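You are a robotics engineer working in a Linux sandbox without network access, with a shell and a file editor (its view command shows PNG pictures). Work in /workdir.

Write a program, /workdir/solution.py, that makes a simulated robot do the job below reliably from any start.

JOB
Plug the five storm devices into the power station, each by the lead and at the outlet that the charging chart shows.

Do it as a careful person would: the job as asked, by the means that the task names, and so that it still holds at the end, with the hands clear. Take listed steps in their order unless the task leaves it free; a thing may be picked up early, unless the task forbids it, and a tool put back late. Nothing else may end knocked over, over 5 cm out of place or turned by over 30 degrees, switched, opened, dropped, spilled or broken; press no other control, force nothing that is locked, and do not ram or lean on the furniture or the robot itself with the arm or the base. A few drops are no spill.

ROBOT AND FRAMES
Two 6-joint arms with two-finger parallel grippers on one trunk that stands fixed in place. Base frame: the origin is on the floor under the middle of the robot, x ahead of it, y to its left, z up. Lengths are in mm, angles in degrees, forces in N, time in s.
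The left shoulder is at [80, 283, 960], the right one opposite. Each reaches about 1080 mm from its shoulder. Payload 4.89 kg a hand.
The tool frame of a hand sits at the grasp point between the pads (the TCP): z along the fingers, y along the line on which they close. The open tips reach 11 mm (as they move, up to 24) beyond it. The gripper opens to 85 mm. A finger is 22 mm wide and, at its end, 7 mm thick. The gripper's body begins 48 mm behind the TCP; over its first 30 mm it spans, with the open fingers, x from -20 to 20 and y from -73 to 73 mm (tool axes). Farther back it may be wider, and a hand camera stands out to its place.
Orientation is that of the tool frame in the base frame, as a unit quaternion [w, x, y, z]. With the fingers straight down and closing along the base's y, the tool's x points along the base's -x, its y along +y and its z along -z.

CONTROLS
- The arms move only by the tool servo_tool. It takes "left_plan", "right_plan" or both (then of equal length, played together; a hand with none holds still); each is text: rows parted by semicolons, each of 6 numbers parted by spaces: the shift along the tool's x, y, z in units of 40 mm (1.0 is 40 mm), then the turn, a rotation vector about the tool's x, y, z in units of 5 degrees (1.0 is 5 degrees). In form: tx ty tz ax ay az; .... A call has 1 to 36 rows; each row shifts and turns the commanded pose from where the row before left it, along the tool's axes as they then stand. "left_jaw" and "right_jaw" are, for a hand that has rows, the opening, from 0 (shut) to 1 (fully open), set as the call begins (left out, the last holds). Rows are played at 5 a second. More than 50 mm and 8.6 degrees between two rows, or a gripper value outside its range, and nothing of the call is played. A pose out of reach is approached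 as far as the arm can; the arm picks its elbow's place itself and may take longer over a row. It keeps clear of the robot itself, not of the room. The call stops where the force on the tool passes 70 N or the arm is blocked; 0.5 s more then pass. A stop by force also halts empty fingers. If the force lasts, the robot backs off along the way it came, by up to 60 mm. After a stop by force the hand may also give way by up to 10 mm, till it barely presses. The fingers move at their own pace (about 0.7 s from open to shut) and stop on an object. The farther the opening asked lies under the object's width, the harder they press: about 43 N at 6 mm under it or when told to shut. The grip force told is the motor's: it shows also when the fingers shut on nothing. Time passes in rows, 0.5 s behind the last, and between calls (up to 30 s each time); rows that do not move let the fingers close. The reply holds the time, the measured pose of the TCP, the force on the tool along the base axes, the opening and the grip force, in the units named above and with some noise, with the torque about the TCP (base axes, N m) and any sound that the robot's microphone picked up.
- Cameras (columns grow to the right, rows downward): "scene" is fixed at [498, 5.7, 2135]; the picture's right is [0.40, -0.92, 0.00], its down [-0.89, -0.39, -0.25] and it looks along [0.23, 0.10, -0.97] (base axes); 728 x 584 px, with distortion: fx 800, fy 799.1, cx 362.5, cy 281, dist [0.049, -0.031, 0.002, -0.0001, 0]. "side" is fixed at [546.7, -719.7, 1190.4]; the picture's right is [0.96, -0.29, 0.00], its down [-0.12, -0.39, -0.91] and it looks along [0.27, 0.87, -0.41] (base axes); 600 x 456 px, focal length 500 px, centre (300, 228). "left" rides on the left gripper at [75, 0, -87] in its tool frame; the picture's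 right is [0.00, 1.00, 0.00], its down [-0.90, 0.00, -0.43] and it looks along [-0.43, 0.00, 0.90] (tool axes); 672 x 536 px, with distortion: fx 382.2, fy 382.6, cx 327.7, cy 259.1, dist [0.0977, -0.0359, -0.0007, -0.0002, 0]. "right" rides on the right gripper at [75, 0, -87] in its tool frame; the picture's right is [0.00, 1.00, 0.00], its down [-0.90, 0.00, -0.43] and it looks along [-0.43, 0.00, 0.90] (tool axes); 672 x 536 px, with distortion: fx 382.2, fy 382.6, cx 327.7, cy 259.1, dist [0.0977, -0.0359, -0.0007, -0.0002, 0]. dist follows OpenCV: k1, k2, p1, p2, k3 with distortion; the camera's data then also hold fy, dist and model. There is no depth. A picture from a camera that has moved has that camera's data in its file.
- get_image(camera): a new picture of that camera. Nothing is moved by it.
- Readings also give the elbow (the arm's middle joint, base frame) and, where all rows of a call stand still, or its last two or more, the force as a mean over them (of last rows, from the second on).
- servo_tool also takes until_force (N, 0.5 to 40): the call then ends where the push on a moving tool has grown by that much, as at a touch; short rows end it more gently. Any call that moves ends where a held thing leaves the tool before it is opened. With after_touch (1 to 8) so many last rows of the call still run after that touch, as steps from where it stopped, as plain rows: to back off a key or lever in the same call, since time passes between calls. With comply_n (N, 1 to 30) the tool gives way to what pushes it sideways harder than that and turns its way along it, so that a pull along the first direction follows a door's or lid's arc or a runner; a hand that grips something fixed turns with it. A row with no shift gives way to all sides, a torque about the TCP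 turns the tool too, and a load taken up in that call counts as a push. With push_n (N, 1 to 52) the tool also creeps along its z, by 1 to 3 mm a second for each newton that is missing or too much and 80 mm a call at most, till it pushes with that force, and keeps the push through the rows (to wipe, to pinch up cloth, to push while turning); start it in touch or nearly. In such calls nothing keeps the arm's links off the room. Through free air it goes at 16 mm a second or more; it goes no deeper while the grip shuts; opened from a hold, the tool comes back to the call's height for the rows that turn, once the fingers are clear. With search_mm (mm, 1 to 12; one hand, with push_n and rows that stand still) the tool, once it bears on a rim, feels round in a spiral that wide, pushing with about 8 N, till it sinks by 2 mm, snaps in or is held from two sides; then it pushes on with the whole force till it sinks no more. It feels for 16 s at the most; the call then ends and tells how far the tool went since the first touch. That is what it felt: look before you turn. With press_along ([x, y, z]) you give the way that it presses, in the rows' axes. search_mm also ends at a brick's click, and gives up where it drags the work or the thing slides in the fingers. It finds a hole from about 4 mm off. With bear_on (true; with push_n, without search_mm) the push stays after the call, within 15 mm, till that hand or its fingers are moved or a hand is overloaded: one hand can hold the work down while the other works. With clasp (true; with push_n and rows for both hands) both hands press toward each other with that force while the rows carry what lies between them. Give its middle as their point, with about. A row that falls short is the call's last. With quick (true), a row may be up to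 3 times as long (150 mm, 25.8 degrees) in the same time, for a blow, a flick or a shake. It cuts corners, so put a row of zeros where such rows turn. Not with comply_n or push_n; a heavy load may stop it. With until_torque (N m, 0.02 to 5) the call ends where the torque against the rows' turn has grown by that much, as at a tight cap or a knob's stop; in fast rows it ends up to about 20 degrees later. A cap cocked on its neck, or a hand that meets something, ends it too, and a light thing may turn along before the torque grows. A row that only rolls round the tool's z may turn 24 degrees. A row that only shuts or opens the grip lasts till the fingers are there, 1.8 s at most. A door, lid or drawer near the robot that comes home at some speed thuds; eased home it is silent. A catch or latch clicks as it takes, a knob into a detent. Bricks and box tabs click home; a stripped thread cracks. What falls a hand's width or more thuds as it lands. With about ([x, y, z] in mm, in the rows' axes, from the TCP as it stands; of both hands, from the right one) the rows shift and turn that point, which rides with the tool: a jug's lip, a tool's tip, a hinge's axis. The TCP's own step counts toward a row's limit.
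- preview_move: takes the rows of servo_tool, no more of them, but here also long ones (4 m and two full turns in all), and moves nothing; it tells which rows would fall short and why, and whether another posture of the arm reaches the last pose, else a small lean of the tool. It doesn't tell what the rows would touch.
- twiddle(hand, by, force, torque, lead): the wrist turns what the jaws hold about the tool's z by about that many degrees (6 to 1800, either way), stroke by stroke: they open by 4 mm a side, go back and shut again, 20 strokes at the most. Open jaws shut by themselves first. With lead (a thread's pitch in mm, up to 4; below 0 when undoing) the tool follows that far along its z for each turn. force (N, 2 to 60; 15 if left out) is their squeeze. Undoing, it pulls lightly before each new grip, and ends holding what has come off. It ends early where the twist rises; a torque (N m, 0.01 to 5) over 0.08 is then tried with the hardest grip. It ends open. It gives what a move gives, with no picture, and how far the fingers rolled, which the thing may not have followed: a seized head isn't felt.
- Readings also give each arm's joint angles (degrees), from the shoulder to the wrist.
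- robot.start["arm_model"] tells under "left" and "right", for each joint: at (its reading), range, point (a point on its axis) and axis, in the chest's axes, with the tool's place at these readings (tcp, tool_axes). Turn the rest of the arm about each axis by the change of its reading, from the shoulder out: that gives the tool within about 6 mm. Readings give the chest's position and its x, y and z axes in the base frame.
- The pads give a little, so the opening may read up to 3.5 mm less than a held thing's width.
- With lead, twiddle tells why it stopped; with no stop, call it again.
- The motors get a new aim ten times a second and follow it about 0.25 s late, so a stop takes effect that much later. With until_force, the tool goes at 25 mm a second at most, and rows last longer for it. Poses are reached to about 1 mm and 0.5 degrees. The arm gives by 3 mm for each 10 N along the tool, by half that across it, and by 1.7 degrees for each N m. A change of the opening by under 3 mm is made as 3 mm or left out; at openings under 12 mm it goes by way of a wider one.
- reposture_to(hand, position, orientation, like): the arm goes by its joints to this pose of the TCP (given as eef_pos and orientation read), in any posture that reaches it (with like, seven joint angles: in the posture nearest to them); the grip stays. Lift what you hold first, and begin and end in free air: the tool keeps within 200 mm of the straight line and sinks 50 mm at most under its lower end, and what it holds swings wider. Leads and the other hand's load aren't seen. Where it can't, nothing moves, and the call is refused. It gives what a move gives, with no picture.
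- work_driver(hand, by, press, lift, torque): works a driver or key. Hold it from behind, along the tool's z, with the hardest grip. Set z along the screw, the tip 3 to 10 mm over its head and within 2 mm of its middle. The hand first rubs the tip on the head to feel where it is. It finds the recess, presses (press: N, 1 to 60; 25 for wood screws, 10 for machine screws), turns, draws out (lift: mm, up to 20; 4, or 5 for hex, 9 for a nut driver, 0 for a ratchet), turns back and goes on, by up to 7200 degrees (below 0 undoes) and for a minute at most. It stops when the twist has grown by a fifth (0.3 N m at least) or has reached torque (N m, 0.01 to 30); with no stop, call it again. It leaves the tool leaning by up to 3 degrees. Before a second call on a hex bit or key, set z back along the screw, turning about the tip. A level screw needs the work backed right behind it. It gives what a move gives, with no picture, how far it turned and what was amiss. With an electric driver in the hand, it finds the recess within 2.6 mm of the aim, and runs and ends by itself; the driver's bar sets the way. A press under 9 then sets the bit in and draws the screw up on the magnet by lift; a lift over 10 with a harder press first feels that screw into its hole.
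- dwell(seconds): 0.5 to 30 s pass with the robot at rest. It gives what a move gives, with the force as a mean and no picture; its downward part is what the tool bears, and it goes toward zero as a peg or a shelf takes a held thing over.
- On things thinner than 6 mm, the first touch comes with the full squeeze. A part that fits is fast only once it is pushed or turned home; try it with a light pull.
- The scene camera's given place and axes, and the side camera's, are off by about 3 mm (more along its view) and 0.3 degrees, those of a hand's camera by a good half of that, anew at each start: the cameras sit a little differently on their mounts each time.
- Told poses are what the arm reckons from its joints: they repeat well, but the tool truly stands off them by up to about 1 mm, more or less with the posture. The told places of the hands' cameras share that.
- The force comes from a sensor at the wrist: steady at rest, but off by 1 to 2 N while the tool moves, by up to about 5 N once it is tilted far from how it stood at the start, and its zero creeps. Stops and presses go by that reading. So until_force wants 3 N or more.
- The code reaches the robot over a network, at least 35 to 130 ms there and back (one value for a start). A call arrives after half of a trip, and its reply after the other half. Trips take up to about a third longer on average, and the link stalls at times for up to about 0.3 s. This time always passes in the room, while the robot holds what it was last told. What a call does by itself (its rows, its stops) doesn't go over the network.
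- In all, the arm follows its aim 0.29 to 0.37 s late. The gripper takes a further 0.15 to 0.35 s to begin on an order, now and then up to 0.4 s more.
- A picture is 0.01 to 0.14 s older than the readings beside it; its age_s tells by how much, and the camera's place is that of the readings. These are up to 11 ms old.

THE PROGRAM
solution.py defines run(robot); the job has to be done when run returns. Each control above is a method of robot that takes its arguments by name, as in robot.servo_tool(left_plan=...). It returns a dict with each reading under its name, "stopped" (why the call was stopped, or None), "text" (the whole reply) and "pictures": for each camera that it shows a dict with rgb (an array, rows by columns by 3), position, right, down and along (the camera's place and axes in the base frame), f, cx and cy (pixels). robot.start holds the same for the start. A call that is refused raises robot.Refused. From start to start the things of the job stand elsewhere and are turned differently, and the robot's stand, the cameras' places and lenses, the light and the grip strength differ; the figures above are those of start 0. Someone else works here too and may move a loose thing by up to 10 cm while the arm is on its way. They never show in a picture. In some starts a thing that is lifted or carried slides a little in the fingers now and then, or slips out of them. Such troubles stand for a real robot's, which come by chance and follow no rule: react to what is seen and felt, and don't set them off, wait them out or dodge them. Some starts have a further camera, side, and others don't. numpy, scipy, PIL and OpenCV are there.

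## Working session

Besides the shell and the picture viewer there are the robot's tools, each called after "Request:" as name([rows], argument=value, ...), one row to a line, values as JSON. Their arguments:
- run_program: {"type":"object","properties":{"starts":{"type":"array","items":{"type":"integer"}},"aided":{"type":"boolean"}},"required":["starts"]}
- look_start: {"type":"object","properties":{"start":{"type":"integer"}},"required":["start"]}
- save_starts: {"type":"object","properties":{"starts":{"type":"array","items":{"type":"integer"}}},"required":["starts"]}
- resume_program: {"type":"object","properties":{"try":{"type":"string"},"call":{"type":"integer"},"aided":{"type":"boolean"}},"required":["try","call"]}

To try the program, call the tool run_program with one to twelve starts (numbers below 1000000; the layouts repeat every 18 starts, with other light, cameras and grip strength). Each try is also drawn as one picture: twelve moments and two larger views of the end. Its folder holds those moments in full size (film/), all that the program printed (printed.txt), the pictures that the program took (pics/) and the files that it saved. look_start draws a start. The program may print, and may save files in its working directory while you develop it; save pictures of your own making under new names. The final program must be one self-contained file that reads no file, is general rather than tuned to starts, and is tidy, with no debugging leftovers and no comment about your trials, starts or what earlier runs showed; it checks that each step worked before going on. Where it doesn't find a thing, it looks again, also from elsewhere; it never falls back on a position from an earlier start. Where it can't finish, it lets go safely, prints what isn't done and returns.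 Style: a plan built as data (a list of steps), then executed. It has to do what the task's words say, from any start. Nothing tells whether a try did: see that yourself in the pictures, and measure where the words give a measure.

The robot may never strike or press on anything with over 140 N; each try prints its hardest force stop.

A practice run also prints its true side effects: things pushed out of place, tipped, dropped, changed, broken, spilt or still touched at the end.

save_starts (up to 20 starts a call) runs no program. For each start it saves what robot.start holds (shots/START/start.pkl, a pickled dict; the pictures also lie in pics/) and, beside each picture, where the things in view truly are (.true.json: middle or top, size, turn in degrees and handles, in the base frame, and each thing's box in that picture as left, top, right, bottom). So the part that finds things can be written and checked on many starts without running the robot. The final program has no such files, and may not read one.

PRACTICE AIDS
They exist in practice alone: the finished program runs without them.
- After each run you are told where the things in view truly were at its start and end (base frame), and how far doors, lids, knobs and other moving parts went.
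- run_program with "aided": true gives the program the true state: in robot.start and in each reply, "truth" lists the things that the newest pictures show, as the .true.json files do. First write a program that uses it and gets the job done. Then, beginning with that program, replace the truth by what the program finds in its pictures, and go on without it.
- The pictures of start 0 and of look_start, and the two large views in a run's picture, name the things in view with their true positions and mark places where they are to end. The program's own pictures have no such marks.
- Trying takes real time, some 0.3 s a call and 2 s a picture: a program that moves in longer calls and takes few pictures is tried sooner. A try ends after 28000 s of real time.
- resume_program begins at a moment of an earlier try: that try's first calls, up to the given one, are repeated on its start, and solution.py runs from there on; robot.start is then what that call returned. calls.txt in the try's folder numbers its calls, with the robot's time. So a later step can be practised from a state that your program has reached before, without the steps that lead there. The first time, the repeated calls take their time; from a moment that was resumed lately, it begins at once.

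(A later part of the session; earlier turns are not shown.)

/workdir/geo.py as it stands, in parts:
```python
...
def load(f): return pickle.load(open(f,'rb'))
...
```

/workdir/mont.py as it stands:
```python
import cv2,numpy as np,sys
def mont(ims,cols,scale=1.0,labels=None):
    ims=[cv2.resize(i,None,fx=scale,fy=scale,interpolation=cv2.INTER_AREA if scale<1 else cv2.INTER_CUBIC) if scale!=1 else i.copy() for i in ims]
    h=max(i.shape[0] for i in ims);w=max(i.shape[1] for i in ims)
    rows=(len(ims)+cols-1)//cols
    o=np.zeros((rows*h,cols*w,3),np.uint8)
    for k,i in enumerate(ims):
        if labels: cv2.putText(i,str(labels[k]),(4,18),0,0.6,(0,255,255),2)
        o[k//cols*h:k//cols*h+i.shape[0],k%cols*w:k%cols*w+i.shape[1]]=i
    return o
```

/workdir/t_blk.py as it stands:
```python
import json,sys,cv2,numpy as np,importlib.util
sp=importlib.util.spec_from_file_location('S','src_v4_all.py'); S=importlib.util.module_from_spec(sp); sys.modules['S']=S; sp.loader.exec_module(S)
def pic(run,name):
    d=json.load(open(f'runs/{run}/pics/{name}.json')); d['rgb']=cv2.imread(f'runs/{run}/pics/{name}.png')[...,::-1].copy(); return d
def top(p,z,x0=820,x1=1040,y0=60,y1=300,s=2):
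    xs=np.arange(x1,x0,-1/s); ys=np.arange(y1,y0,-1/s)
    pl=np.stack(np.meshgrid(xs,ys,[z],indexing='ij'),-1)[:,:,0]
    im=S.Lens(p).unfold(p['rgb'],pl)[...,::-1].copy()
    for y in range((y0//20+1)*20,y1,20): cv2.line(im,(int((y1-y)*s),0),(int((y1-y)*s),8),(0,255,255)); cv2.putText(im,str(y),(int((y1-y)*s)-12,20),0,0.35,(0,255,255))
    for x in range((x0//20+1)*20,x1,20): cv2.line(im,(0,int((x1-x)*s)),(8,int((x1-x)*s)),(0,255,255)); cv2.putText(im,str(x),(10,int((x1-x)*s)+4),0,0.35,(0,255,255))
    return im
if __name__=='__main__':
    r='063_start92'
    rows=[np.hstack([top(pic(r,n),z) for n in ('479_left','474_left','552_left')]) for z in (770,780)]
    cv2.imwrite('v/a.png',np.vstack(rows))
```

Request:
run_program(starts=[100,101,103,105,106,107,108,110,117,122,123,128], aided=false)

```text
start 100: the program ran to its end; ended at 1096 s after 621 calls; force stops 0; side effects: none; picture: runs/066_start100/film.png
truly, at the start (base frame, mm): red lead middle [788.0, 80.0, 742.0]; red wide plug middle [767.0, -160.0, 745.0], turned 171.0 degrees; red narrow plug middle [792.0, 320.0, 745.0], turned 0.0 degrees; blue lead middle [800.0, -104.0, 742.0]; blue wide plug middle [809.0, 168.0, 745.0], turned -2.0 degrees; blue narrow plug middle [781.0, -373.0, 746.0], turned 169.0 degrees; green lead middle [749.0, -72.0, 743.0]; green wide plug middle [745.0, 227.0, 745.0], turned -3.0 degrees; green narrow plug middle [735.0, -370.0, 745.0], turned -180.0 degrees; white lead middle [653.0, -19.0, 742.0]; white round plug middle [618.0, -319.0, 746.0], turned 173.0 degrees; white round plug middle [689.0, 281.0, 746.0], turned -7.0 degrees; orange lead middle [758.0, -237.0, 742.0]; orange round plug middle [692.0, -26.0, 746.0], turned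 10.0 degrees; orange round plug middle [820.0, -449.0, 746.0], turned -167.0 degrees; weather radio middle [881.0, 192.0, 810.0], turned -87.0 degrees
truly, at the end (base frame, mm): red lead middle [735.0, 119.0, 754.0]; red wide plug middle [856.0, 68.0, 786.0], turned -89.0 degrees; red narrow plug middle [855.0, 175.0, 770.0], turned -90.0 degrees; blue lead middle [727.0, -100.0, 752.0]; blue wide plug middle [856.0, 26.0, 786.0], turned -90.0 degrees; blue narrow plug middle [855.0, -202.0, 762.0], turned -90.0 degrees; green lead middle [732.0, -173.0, 752.0]; green wide plug middle [856.0, -16.0, 786.0], turned -90.0 degrees; green narrow plug middle [853.0, -371.0, 762.0], turned -93.0 degrees; white lead middle [757.0, 97.0, 759.0]; white round plug middle [857.0, -58.0, 786.0], turned -89.0 degrees; white round plug middle [857.0, 330.0, 764.0], turned -89.0 degrees; orange lead middle [750.0, -174.0, 758.0]; orange round plug middle [857.0, -99.0, 786.0], turned -91.0 degrees; orange round plug middle [856.0, -286.0, 766.0], turned -89.0 degrees

start 101: the program ran to its end; ended at 981 s after 574 calls; force stops 0; side effects: none; picture: runs/066_start101/film.png
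truly, at the start (base frame, mm): red lead middle [781.0, 174.0, 743.0]; red wide plug middle [774.0, -67.0, 747.0], turned 177.0 degrees; red narrow plug middle [783.0, 415.0, 745.0], turned 0.0 degrees; blue lead middle [748.0, -26.0, 742.0]; blue wide plug middle [696.0, 240.0, 746.0], turned 14.0 degrees; blue narrow plug middle [798.0, -292.0, 745.0], turned -169.0 degrees; green lead middle [809.0, -235.0, 742.0]; green wide plug middle [764.0, 63.0, 745.0], turned 9.0 degrees; green narrow plug middle [856.0, -531.0, 745.0], turned -171.0 degrees; white lead middle [693.0, 62.0, 743.0]; white round plug middle [665.0, -238.0, 746.0], turned 176.0 degrees; white round plug middle [720.0, 363.0, 746.0], turned -5.0 degrees; orange lead middle [681.0, -189.0, 742.0]; orange round plug middle [647.0, 30.0, 746.0], turned 9.0 degrees; orange round plug middle [717.0, -408.0, 746.0], turned -171.0 degrees; battery fan middle [871.0, 333.0, 821.0], turned -89.0 degrees
truly, at the end (base frame, mm): red lead middle [744.0, 115.0, 758.0]; red wide plug middle [856.0, 75.0, 786.0], turned -88.0 degrees; red narrow plug middle [855.0, 176.0, 770.0], turned 90.0 degrees; blue lead middle [727.0, -68.0, 752.0]; blue wide plug middle [856.0, 33.0, 786.0], turned -91.0 degrees; blue narrow plug middle [855.0, -199.0, 762.0], turned -90.0 degrees; green lead middle [743.0, -219.0, 751.0]; green wide plug middle [856.0, -9.0, 786.0], turned -90.0 degrees; green narrow plug middle [855.0, -368.0, 763.0], turned -89.0 degrees; white lead middle [730.0, 137.0, 753.0]; white round plug middle [857.0, -51.0, 786.0], turned -90.0 degrees; white round plug middle [856.0, 332.0, 764.0], turned -90.0 degrees; orange lead middle [747.0, -194.0, 757.0]; orange round plug middle [857.0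, -93.0, 786.0], turned -90.0 degrees; orange round plug middle [857.0, -290.0, 766.0], turned -89.0 degrees

start 103: the program ran to its end; ended at 914 s after 532 calls; force stops 0; side effects: none; picture: runs/066_start103/film.png
truly, at the start (base frame, mm): red lead middle [772.0, 187.0, 743.0]; red wide plug middle [785.0, -37.0, 745.0], turned 159.0 degrees; red narrow plug middle [766.0, 408.0, 745.0], turned -23.0 degrees; blue lead middle [824.0, -91.0, 742.0]; blue wide plug middle [815.0, 180.0, 745.0], turned 2.0 degrees; blue narrow plug middle [834.0, -361.0, 745.0], turned -178.0 degrees; green lead middle [683.0, 9.0, 742.0]; green wide plug middle [625.0, 305.0, 745.0], turned 11.0 degrees; green narrow plug middle [742.0, -285.0, 745.0], turned -169.0 degrees; white lead middle [779.0, 173.0, 742.0]; white round plug middle [726.0, -124.0, 746.0], turned 170.0 degrees; white round plug middle [830.0, 471.0, 746.0], turned -10.0 degrees; orange lead middle [654.0, -154.0, 742.0]; orange round plug middle [626.0, 66.0, 746.0], turned 8.0 degrees; orange round plug middle [684.0, -373.0, 746.0], turned -172.0 degrees; power bank middle [897.0, -181.0, 758.0], turned -90.0 degrees
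truly, at the end (base frame, mm): red lead middle [732.0, 123.0, 757.0]; red wide plug middle [856.0, 71.0, 786.0], turned -90.0 degrees; red narrow plug middle [855.0, 170.0, 770.0], turned -91.0 degrees; blue lead middle [727.0, -86.0, 751.0]; blue wide plug middle [856.0, 29.0, 786.0], turned -91.0 degrees; blue narrow plug middle [855.0, -181.0, 762.0], turned -90.0 degrees; green lead middle [732.0, -188.0, 752.0]; green wide plug middle [856.0, -13.0, 786.0], turned -90.0 degrees; green narrow plug middle [855.0, -385.0, 763.0], turned -91.0 degrees; white lead middle [735.0, 153.0, 753.0]; white round plug middle [857.0, -55.0, 786.0], turned -90.0 degrees; white round plug middle [857.0, 342.0, 764.0], turned -90.0 degrees; orange lead middle [746.0, -194.0, 758.0]; orange round plug middle [857.0, -97.0, 786.0], turned -90.0 degrees; orange round plug middle [857.0, -290.0, 766.0], turned -90.0 degrees

start 105: the program ran to its end; ended at 973 s after 554 calls; force stops 0; side effects: none; picture: runs/066_start105/film.png
truly, at the start (base frame, mm): red lead middle [843.0, 299.0, 742.0]; red wide plug middle [832.0, 58.0, 745.0], turned 178.0 degrees; red narrow plug middle [853.0, 539.0, 745.0], turned -2.0 degrees; blue lead middle [870.0, 59.0, 742.0]; blue wide plug middle [872.0, 330.0, 745.0], turned 0.0 degrees; blue narrow plug middle [870.0, -211.0, 745.0], turned 180.0 degrees; green lead middle [803.0, 88.0, 742.0]; green wide plug middle [797.0, 389.0, 745.0], turned 1.0 degrees; green narrow plug middle [812.0, -212.0, 745.0], turned -179.0 degrees; white lead middle [705.0, 146.0, 743.0]; white round plug middle [678.0, -153.0, 746.0], turned 173.0 degrees; white round plug middle [749.0, 442.0, 746.0], turned -7.0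 degrees; orange lead middle [741.0, 90.0, 742.0]; orange round plug middle [705.0, 308.0, 746.0], turned 4.0 degrees; orange round plug middle [774.0, -129.0, 746.0], turned -171.0 degrees; searchlight middle [934.0, -138.0, 794.0], turned -85.0 degrees
truly, at the end (base frame, mm): red lead middle [787.0, 280.0, 756.0]; red wide plug middle [906.0, 207.0, 786.0], turned -89.0 degrees; red narrow plug middle [905.0, 327.0, 770.0], turned -91.0 degrees; blue lead middle [779.0, 40.0, 753.0]; blue wide plug middle [906.0, 165.0, 786.0], turned -90.0 degrees; blue narrow plug middle [905.0, -50.0, 762.0], turned -89.0 degrees; green lead middle [780.0, -24.0, 752.0]; green wide plug middle [906.0, 123.0, 786.0], turned -90.0 degrees; green narrow plug middle [905.0, -225.0, 763.0], turned -91.0 degrees; white lead middle [782.0, 279.0, 754.0]; white round plug middle [907.0, 81.0, 786.0], turned -90.0 degrees; white round plug middle [907.0, 476.0, 764.0], turned -90.0 degrees; orange lead middle [795.0, -52.0, 759.0]; orange round plug middle [907.0, 39.0, 786.0], turned -90.0 degrees; orange round plug middle [907.0, -140.0, 766.0], turned -91.0 degrees

start 106: the program ran to its end; ended at 1058 s after 593 calls; force stops 0; side effects: none; picture: runs/066_start106/film.png
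truly, at the start (base frame, mm): red lead middle [792.0, 87.0, 742.0]; red wide plug middle [792.0, -154.0, 745.0], turned 180.0 degrees; red narrow plug middle [793.0, 328.0, 745.0], turned 0.0 degrees; blue lead middle [815.0, -48.0, 742.0]; blue wide plug middle [820.0, 223.0, 745.0], turned -1.0 degrees; blue narrow plug middle [811.0, -318.0, 745.0], turned 179.0 degrees; green lead middle [694.0, -41.0, 743.0]; green wide plug middle [659.0, 257.0, 746.0], turned 9.0 degrees; green narrow plug middle [730.0, -339.0, 745.0], turned -173.0 degrees; white lead middle [670.0, 21.0, 742.0]; white round plug middle [671.0, -281.0, 746.0], turned 180.0 degrees; white round plug middle [672.0, 321.0, 746.0], turned 5.0 degrees; orange lead middle [697.0, -208.0, 742.0]; orange round plug middle [698.0, 13.0, 746.0], turned 4.0 degrees; orange round plug middle [707.0, -428.0, 746.0], turned -178.0 degrees; searchlight middle [910.0, -293.0, 794.0], turned -97.0 degrees
truly, at the end (base frame, mm): red lead middle [738.0, 104.0, 754.0]; red wide plug middle [856.0, 64.0, 786.0], turned -90.0 degrees; red narrow plug middle [855.0, 170.0, 770.0], turned -90.0 degrees; blue lead middle [726.0, -83.0, 751.0]; blue wide plug middle [856.0, 22.0, 786.0], turned -90.0 degrees; blue narrow plug middle [855.0, -189.0, 762.0], turned -90.0 degrees; green lead middle [735.0, -196.0, 752.0]; green wide plug middle [856.0, -19.0, 786.0], turned -91.0 degrees; green narrow plug middle [855.0, -386.0, 763.0], turned -90.0 degrees; white lead middle [762.0, 100.0, 759.0]; white round plug middle [857.0, -62.0, 786.0], turned -89.0 degrees; white round plug middle [857.0, 337.0, 764.0], turned -89.0 degrees; orange lead middle [752.0, -178.0, 758.0]; orange round plug middle [856.0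, -103.0, 786.0], turned -92.0 degrees; orange round plug middle [857.0, -296.0, 766.0], turned -90.0 degrees

start 107: the program ran to its end; ended at 1014 s after 598 calls; force stops 0; side effects: none; picture: runs/066_start107/film.png
truly, at the start (base frame, mm): red lead middle [788.0, 144.0, 742.0]; red wide plug middle [785.0, -98.0, 745.0], turned 179.0 degrees; red narrow plug middle [792.0, 384.0, 745.0], turned -1.0 degrees; blue lead middle [813.0, -107.0, 742.0]; blue wide plug middle [815.0, 165.0, 745.0], turned 0.0 degrees; blue narrow plug middle [811.0, -377.0, 745.0], turned 180.0 degrees; green lead middle [721.0, -146.0, 742.0]; green wide plug middle [684.0, 153.0, 745.0], turned 7.0 degrees; green narrow plug middle [759.0, -444.0, 745.0], turned -173.0 degrees; white lead middle [739.0, 147.0, 742.0]; white round plug middle [729.0, -155.0, 746.0], turned -178.0 degrees; white round plug middle [756.0, 448.0, 746.0], turned -3.0 degrees; orange lead middle [665.0, -209.0, 742.0]; orange round plug middle [670.0, 13.0, 746.0], turned -1.0 degrees; orange round plug middle [661.0, -431.0, 746.0], turned 179.0 degrees; weather radio middle [881.0, 186.0, 810.0], turned -89.0 degrees
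truly, at the end (base frame, mm): red lead middle [733.0, 121.0, 757.0]; red wide plug middle [856.0, 68.0, 786.0], turned -90.0 degrees; red narrow plug middle [855.0, 175.0, 770.0], turned -90.0 degrees; blue lead middle [731.0, -107.0, 752.0]; blue wide plug middle [856.0, 27.0, 786.0], turned -90.0 degrees; blue narrow plug middle [855.0, -197.0, 762.0], turned -89.0 degrees; green lead middle [729.0, -169.0, 752.0]; green wide plug middle [856.0, -15.0, 786.0], turned -91.0 degrees; green narrow plug middle [855.0, -369.0, 763.0], turned -91.0 degrees; white lead middle [734.0, 149.0, 753.0]; white round plug middle [857.0, -57.0, 786.0], turned -90.0 degrees; white round plug middle [857.0, 335.0, 764.0], turned -90.0 degrees; orange lead middle [745.0, -187.0, 759.0]; orange round plug middle [857.0, -99.0, 786.0], turned -90.0 degrees; orange round plug middle [857.0, -284.0, 766.0], turned -90.0 degrees

start 108: the program ran to its end; ended at 979 s after 534 calls; force stops 0; side effects: none; picture: runs/066_start108/film.png
truly, at the start (base frame, mm): red lead middle [758.0, 177.0, 742.0]; red wide plug middle [772.0, -64.0, 745.0], turned -176.0 degrees; red narrow plug middle [745.0, 417.0, 745.0], turned 3.0 degrees; blue lead middle [826.0, 84.0, 742.0]; blue wide plug middle [825.0, 355.0, 745.0], turned 0.0 degrees; blue narrow plug middle [828.0, -187.0, 745.0], turned -180.0 degrees; green lead middle [717.0, 54.0, 742.0]; green wide plug middle [701.0, 355.0, 745.0], turned 3.0 degrees; green narrow plug middle [731.0, -246.0, 745.0], turned -177.0 degrees; white lead middle [715.0, 154.0, 743.0]; white round plug middle [771.0, -136.0, 746.0], turned -169.0 degrees; white round plug middle [666.0, 446.0, 746.0], turned 6.0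 degrees; orange lead middle [655.0, -34.0, 742.0]; orange round plug middle [656.0, 188.0, 746.0], turned 0.0 degrees; orange round plug middle [656.0, -256.0, 746.0], turned 180.0 degrees; weather radio middle [878.0, 286.0, 810.0], turned -94.0 degrees
truly, at the end (base frame, mm): red lead middle [737.0, 224.0, 756.0]; red wide plug middle [856.0, 163.0, 786.0], turned -89.0 degrees; red narrow plug middle [855.0, 276.0, 770.0], turned -90.0 degrees; blue lead middle [727.0, -2.0, 752.0]; blue wide plug middle [856.0, 122.0, 786.0], turned -90.0 degrees; blue narrow plug middle [855.0, -113.0, 762.0], turned -89.0 degrees; green lead middle [745.0, -59.0, 752.0]; green wide plug middle [856.0, 80.0, 786.0], turned -91.0 degrees; green narrow plug middle [855.0, -277.0, 763.0], turned -92.0 degrees; white lead middle [731.0, 228.0, 754.0]; white round plug middle [857.0, 38.0, 786.0], turned -90.0 degrees; white round plug middle [857.0, 428.0, 764.0], turned -90.0 degrees; orange lead middle [746.0, -99.0, 758.0]; orange round plug middle [857.0, -4.0, 786.0], turned -90.0 degrees; orange round plug middle [857.0, -195.0, 766.0], turned -90.0 degrees

start 110: the program ran to its end; ended at 1106 s after 601 calls; force stops 0; side effects: none; picture: runs/066_start110/film.png
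truly, at the start (base frame, mm): red lead middle [752.0, 116.0, 742.0]; red wide plug middle [795.0, -119.0, 747.0], turned -175.0 degrees; red narrow plug middle [704.0, 351.0, 745.0], turned 10.0 degrees; blue lead middle [803.0, -60.0, 742.0]; blue wide plug middle [813.0, 212.0, 745.0], turned -2.0 degrees; blue narrow plug middle [772.0, -326.0, 746.0], turned 159.0 degrees; green lead middle [780.0, -218.0, 742.0]; green wide plug middle [780.0, 81.0, 748.0], turned -7.0 degrees; green narrow plug middle [815.0, -515.0, 745.0], turned -175.0 degrees; white lead middle [703.0, -13.0, 743.0]; white round plug middle [637.0, -305.0, 746.0], turned 166.0 degrees; white round plug middle [759.0, 279.0, 746.0], turned -1.0 degrees; orange lead middle [656.0, -182.0, 742.0]; orange round plug middle [628.0, 37.0, 746.0], turned 8.0 degrees; orange round plug middle [690.0, -399.0, 746.0], turned -179.0 degrees; walkie-talkie middle [886.0, -400.0, 823.0], turned -101.0 degrees
truly, at the end (base frame, mm): red lead middle [744.0, 145.0, 754.0]; red wide plug middle [856.0, 52.0, 786.0], turned -90.0 degrees; red narrow plug middle [855.0, 175.0, 770.0], turned -91.0 degrees; blue lead middle [836.0, -56.0, 749.0]; blue wide plug middle [856.0, 10.0, 786.0], turned -90.0 degrees; blue narrow plug middle [855.0, -202.0, 762.0], turned -90.0 degrees; green lead middle [731.0, -230.0, 751.0]; green wide plug middle [856.0, -32.0, 785.0], turned -90.0 degrees; green narrow plug middle [855.0, -400.0, 763.0], turned -90.0 degrees; white lead middle [736.0, 125.0, 752.0]; white round plug middle [857.0, -74.0, 786.0], turned -90.0 degrees; white round plug middle [857.0, 332.0, 764.0], turned -90.0 degrees; orange lead middle [745.0, -196.0, 758.0]; orange round plug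 middle [857.0, -116.0, 786.0], turned -90.0 degrees; orange round plug middle [857.0, -288.0, 766.0], turned -90.0 degrees

start 117: the program ran to its end; ended at 1084 s after 606 calls; force stops 0; side effects: none; picture: runs/066_start117/film.png
truly, at the start (base frame, mm): red lead middle [815.0, 150.0, 742.0]; red wide plug middle [769.0, -80.0, 746.0], turned 151.0 degrees; red narrow plug middle [834.0, 388.0, 745.0], turned -7.0 degrees; blue lead middle [770.0, -54.0, 743.0]; blue wide plug middle [834.0, 209.0, 746.0], turned -12.0 degrees; blue narrow plug middle [723.0, -318.0, 745.0], turned 168.0 degrees; green lead middle [802.0, -194.0, 742.0]; green wide plug middle [771.0, 105.0, 745.0], turned 0.0 degrees; green narrow plug middle [836.0, -493.0, 745.0], turned -174.0 degrees; white lead middle [706.0, 126.0, 742.0]; white round plug middle [718.0, -176.0, 746.0], turned -178.0 degrees; white round plug middle [695.0, 428.0, 746.0], turned 2.0 degrees; orange lead middle [646.0, -134.0, 742.0]; orange round plug middle [613.0, 85.0, 746.0], turned 9.0 degrees; orange round plug middle [680.0, -353.0, 746.0], turned -171.0 degrees
truly, at the end (base frame, mm): red lead middle [809.0, 82.0, 757.0]; red wide plug middle [856.0, 51.0, 786.0], turned -89.0 degrees; red narrow plug middle [855.0, 176.0, 771.0], turned -90.0 degrees; blue lead middle [732.0, -84.0, 753.0]; blue wide plug middle [856.0, 10.0, 786.0], turned -90.0 degrees; blue narrow plug middle [855.0, -202.0, 762.0], turned -89.0 degrees; green lead middle [727.0, -204.0, 750.0]; green wide plug middle [856.0, -32.0, 786.0], turned -91.0 degrees; green narrow plug middle [855.0, -392.0, 762.0], turned -91.0 degrees; white lead middle [737.0, 131.0, 753.0]; white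 round plug middle [857.0, -74.0, 786.0], turned -90.0 degrees; white round plug middle [857.0, 335.0, 764.0], turned -90.0 degrees; orange lead middle [744.0, -201.0, 757.0]; orange round plug middle [857.0, -116.0, 786.0], turned -90.0 degrees; orange round plug middle [857.0, -285.0, 766.0], turned -91.0 degrees

start 122: the program ran to its end; ended at 1193 s after 639 calls; force stops 0; side effects: none; picture: runs/066_start122/film.png
truly, at the start (base frame, mm): red lead middle [740.0, 91.0, 743.0]; red wide plug middle [801.0, -143.0, 746.0], turned -161.0 degrees; red narrow plug middle [692.0, 327.0, 745.0], turned 11.0 degrees; blue lead middle [823.0, -29.0, 742.0]; blue wide plug middle [819.0, 243.0, 745.0], turned 1.0 degrees; blue narrow plug middle [828.0, -299.0, 745.0], turned -179.0 degrees; green lead middle [771.0, -173.0, 742.0]; green wide plug middle [762.0, 122.0, 745.0], turned 12.0 degrees; green narrow plug middle [776.0, -470.0, 745.0], turned -178.0 degrees; white lead middle [692.0, 96.0, 742.0]; white round plug middle [724.0, -203.0, 746.0], turned -175.0 degrees; white round plug middle [672.0, 396.0, 746.0], turned 5.0 degrees; orange lead middle [739.0, -90.0, 743.0]; orange round plug middle [699.0, 127.0, 746.0], turned 13.0 degrees; orange round plug middle [790.0, -304.0, 746.0], turned -171.0 degrees; walkie-talkie middle [896.0, -366.0, 823.0], turned -95.0 degrees
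truly, at the end (base frame, mm): red lead middle [750.0, 78.0, 757.0]; red wide plug middle [856.0, 64.0, 786.0], turned -89.0 degrees; red narrow plug middle [855.0, 175.0, 770.0], turned -90.0 degrees; blue lead middle [727.0, -106.0, 752.0]; blue wide plug middle [856.0, 22.0, 785.0], turned -90.0 degrees; blue narrow plug middle [855.0, -194.0, 762.0], turned -90.0 degrees; green lead middle [732.0, -171.0, 751.0]; green wide plug middle [856.0, -19.0, 786.0], turned -91.0 degrees; green narrow plug middle [855.0, -364.0, 763.0], turned -90.0 degrees; white lead middle [747.0, 129.0, 753.0]; white round plug middle [857.0, -62.0, 786.0], turned -90.0 degrees; white round plug middle [856.0, 354.0, 764.0], turned -91.0 degrees; orange lead middle [765.0, -156.0, 759.0]; orange round plug middle [857.0, -103.0, 786.0], turned -91.0 degrees; orange round plug middle [857.0, -286.0, 766.0], turned -90.0 degrees

start 123: the program ran to its end; ended at 961 s after 558 calls; force stops 0; side effects: none; picture: runs/066_start123/film.png
truly, at the start (base frame, mm): red lead middle [843.0, 299.0, 742.0]; red wide plug middle [832.0, 58.0, 745.0], turned 178.0 degrees; red narrow plug middle [853.0, 539.0, 745.0], turned -2.0 degrees; blue lead middle [870.0, 59.0, 742.0]; blue wide plug middle [872.0, 330.0, 745.0], turned 0.0 degrees; blue narrow plug middle [870.0, -211.0, 745.0], turned 180.0 degrees; green lead middle [803.0, 88.0, 742.0]; green wide plug middle [797.0, 389.0, 745.0], turned 1.0 degrees; green narrow plug middle [812.0, -212.0, 745.0], turned -179.0 degrees; white lead middle [705.0, 146.0, 743.0]; white round plug middle [678.0, -153.0, 746.0], turned 173.0 degrees; white round plug middle [749.0, 442.0, 746.0], turned -7.0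 degrees; orange lead middle [741.0, 90.0, 742.0]; orange round plug middle [705.0, 308.0, 746.0], turned 4.0 degrees; orange round plug middle [774.0, -129.0, 746.0], turned -171.0 degrees; walkie-talkie middle [942.0, -227.0, 823.0], turned -93.0 degrees
truly, at the end (base frame, mm): red lead middle [787.0, 280.0, 756.0]; red wide plug middle [906.0, 206.0, 786.0], turned -89.0 degrees; red narrow plug middle [905.0, 326.0, 770.0], turned -90.0 degrees; blue lead middle [779.0, 37.0, 753.0]; blue wide plug middle [906.0, 164.0, 786.0], turned -90.0 degrees; blue narrow plug middle [905.0, -49.0, 762.0], turned -89.0 degrees; green lead middle [781.0, -23.0, 752.0]; green wide plug middle [906.0, 122.0, 786.0], turned -90.0 degrees; green narrow plug middle [905.0, -225.0, 763.0], turned -90.0 degrees; white lead middle [782.0, 279.0, 754.0]; white round plug middle [907.0, 80.0, 786.0], turned -90.0 degrees; white round plug middle [907.0, 476.0, 764.0], turned -90.0 degrees; orange lead middle [795.0, -53.0, 759.0]; orange round plug middle [907.0, 39.0, 786.0], turned -90.0 degrees; orange round plug middle [907.0, -140.0, 766.0], turned -90.0 degrees

start 128: the program ran to its end; ended at 1045 s after 581 calls; force stops 0; side effects: none; picture: runs/066_start128/film.png
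truly, at the start (base frame, mm): red lead middle [752.0, 116.0, 742.0]; red wide plug middle [795.0, -119.0, 747.0], turned -175.0 degrees; red narrow plug middle [704.0, 351.0, 745.0], turned 10.0 degrees; blue lead middle [803.0, -60.0, 742.0]; blue wide plug middle [813.0, 212.0, 745.0], turned -2.0 degrees; blue narrow plug middle [772.0, -326.0, 746.0], turned 159.0 degrees; green lead middle [780.0, -218.0, 742.0]; green wide plug middle [780.0, 81.0, 748.0], turned -7.0 degrees; green narrow plug middle [815.0, -515.0, 745.0], turned -175.0 degrees; white lead middle [703.0, -13.0, 743.0]; white round plug middle [637.0, -305.0, 746.0], turned 166.0 degrees; white round plug middle [759.0, 279.0, 746.0], turned -1.0 degrees; orange lead middle [656.0, -182.0, 742.0]; orange round plug middle [628.0, 37.0, 746.0], turned 8.0 degrees; orange round plug middle [690.0, -399.0, 746.0], turned -179.0 degrees
truly, at the end (base frame, mm): red lead middle [743.0, 139.0, 753.0]; red wide plug middle [856.0, 52.0, 786.0], turned -89.0 degrees; red narrow plug middle [855.0, 176.0, 770.0], turned -90.0 degrees; blue lead middle [780.0, -65.0, 751.0]; blue wide plug middle [856.0, 11.0, 786.0], turned -90.0 degrees; blue narrow plug middle [855.0, -202.0, 762.0], turned 91.0 degrees; green lead middle [728.0, -221.0, 751.0]; green wide plug middle [856.0, -31.0, 786.0], turned -91.0 degrees; green narrow plug middle [855.0, -399.0, 763.0], turned -91.0 degrees; white lead middle [736.0, 127.0, 752.0]; white round plug middle [857.0, -73.0, 786.0], turned -90.0 degrees; white round plug middle [857.0, 331.0, 764.0], turned -90.0 degrees; orange lead middle [745.0, -203.0, 757.0]; orange round plug middle [857.0, -115.0, 786.0], turned -90.0 degrees; orange round plug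 middle [857.0, -288.0, 766.0], turned -91.0 degrees
```

```bash
cd /workdir && cat > t_chk.py <<'EOF'
from t_blk import *
import glob,os
from mont import mont
ims=[];names=[]
for run,y in (('066_start100',-371),('066_start101',-368),('066_start107',-369)):
    for f in sorted(glob.glob(f'runs/{run}/pics/*_right.json'))[::-1]:
        d=json.load(open(f)); p=d['position']
        if abs(p[1]-y)<12 and abs(p[2]-988.7)<4:
            n=os.path.basename(f)[:-5]
            im=top(pic(run,n),768,x0=815,x1=925,y0=y-55,y1=y+55,s=4); ims.append(cv2.convertScaleAbs(im,alpha=1.7)); names.append(run[4:]+' '+n); break
cv2.imwrite('v/a.png',mont(ims,3,1,names))
EOF
python t_chk.py; awk '$4=="get_image"{n++; printf "%d=#%s@%s ", n,$1,$2}' runs/066_start100/calls.txt | cut -c700-
```

```text
368@671.7 55=#370@674.0 56=#373@679.9 57=#388@704.7 58=#403@730.8 59=#418@751.2 60=#421@758.5 61=#423@763.4 62=#425@765.4 63=#438@788.6 64=#454@810.1 65=#457@817.4 66=#460@823.3 67=#473@846.7 68=#488@867.1 69=#491@874.0 70=#494@879.9 71=#507@903.9 72=#526@929.5 73=#529@936.4 74=#532@942.2 75=#534@944.1 76=#551@972.3 77=#566@998.0 78=#577@1018.1 79=#594@1040.9 80=#597@1048.6 81=#599@1050.5 82=#602@1058.7 83=#604@1060.6 84=#606@1062.5 85=#608@1064.5 86=#611@1072.0 87=#614@1079.2 88=#617@1086.0 89=#620@1092.8 
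```

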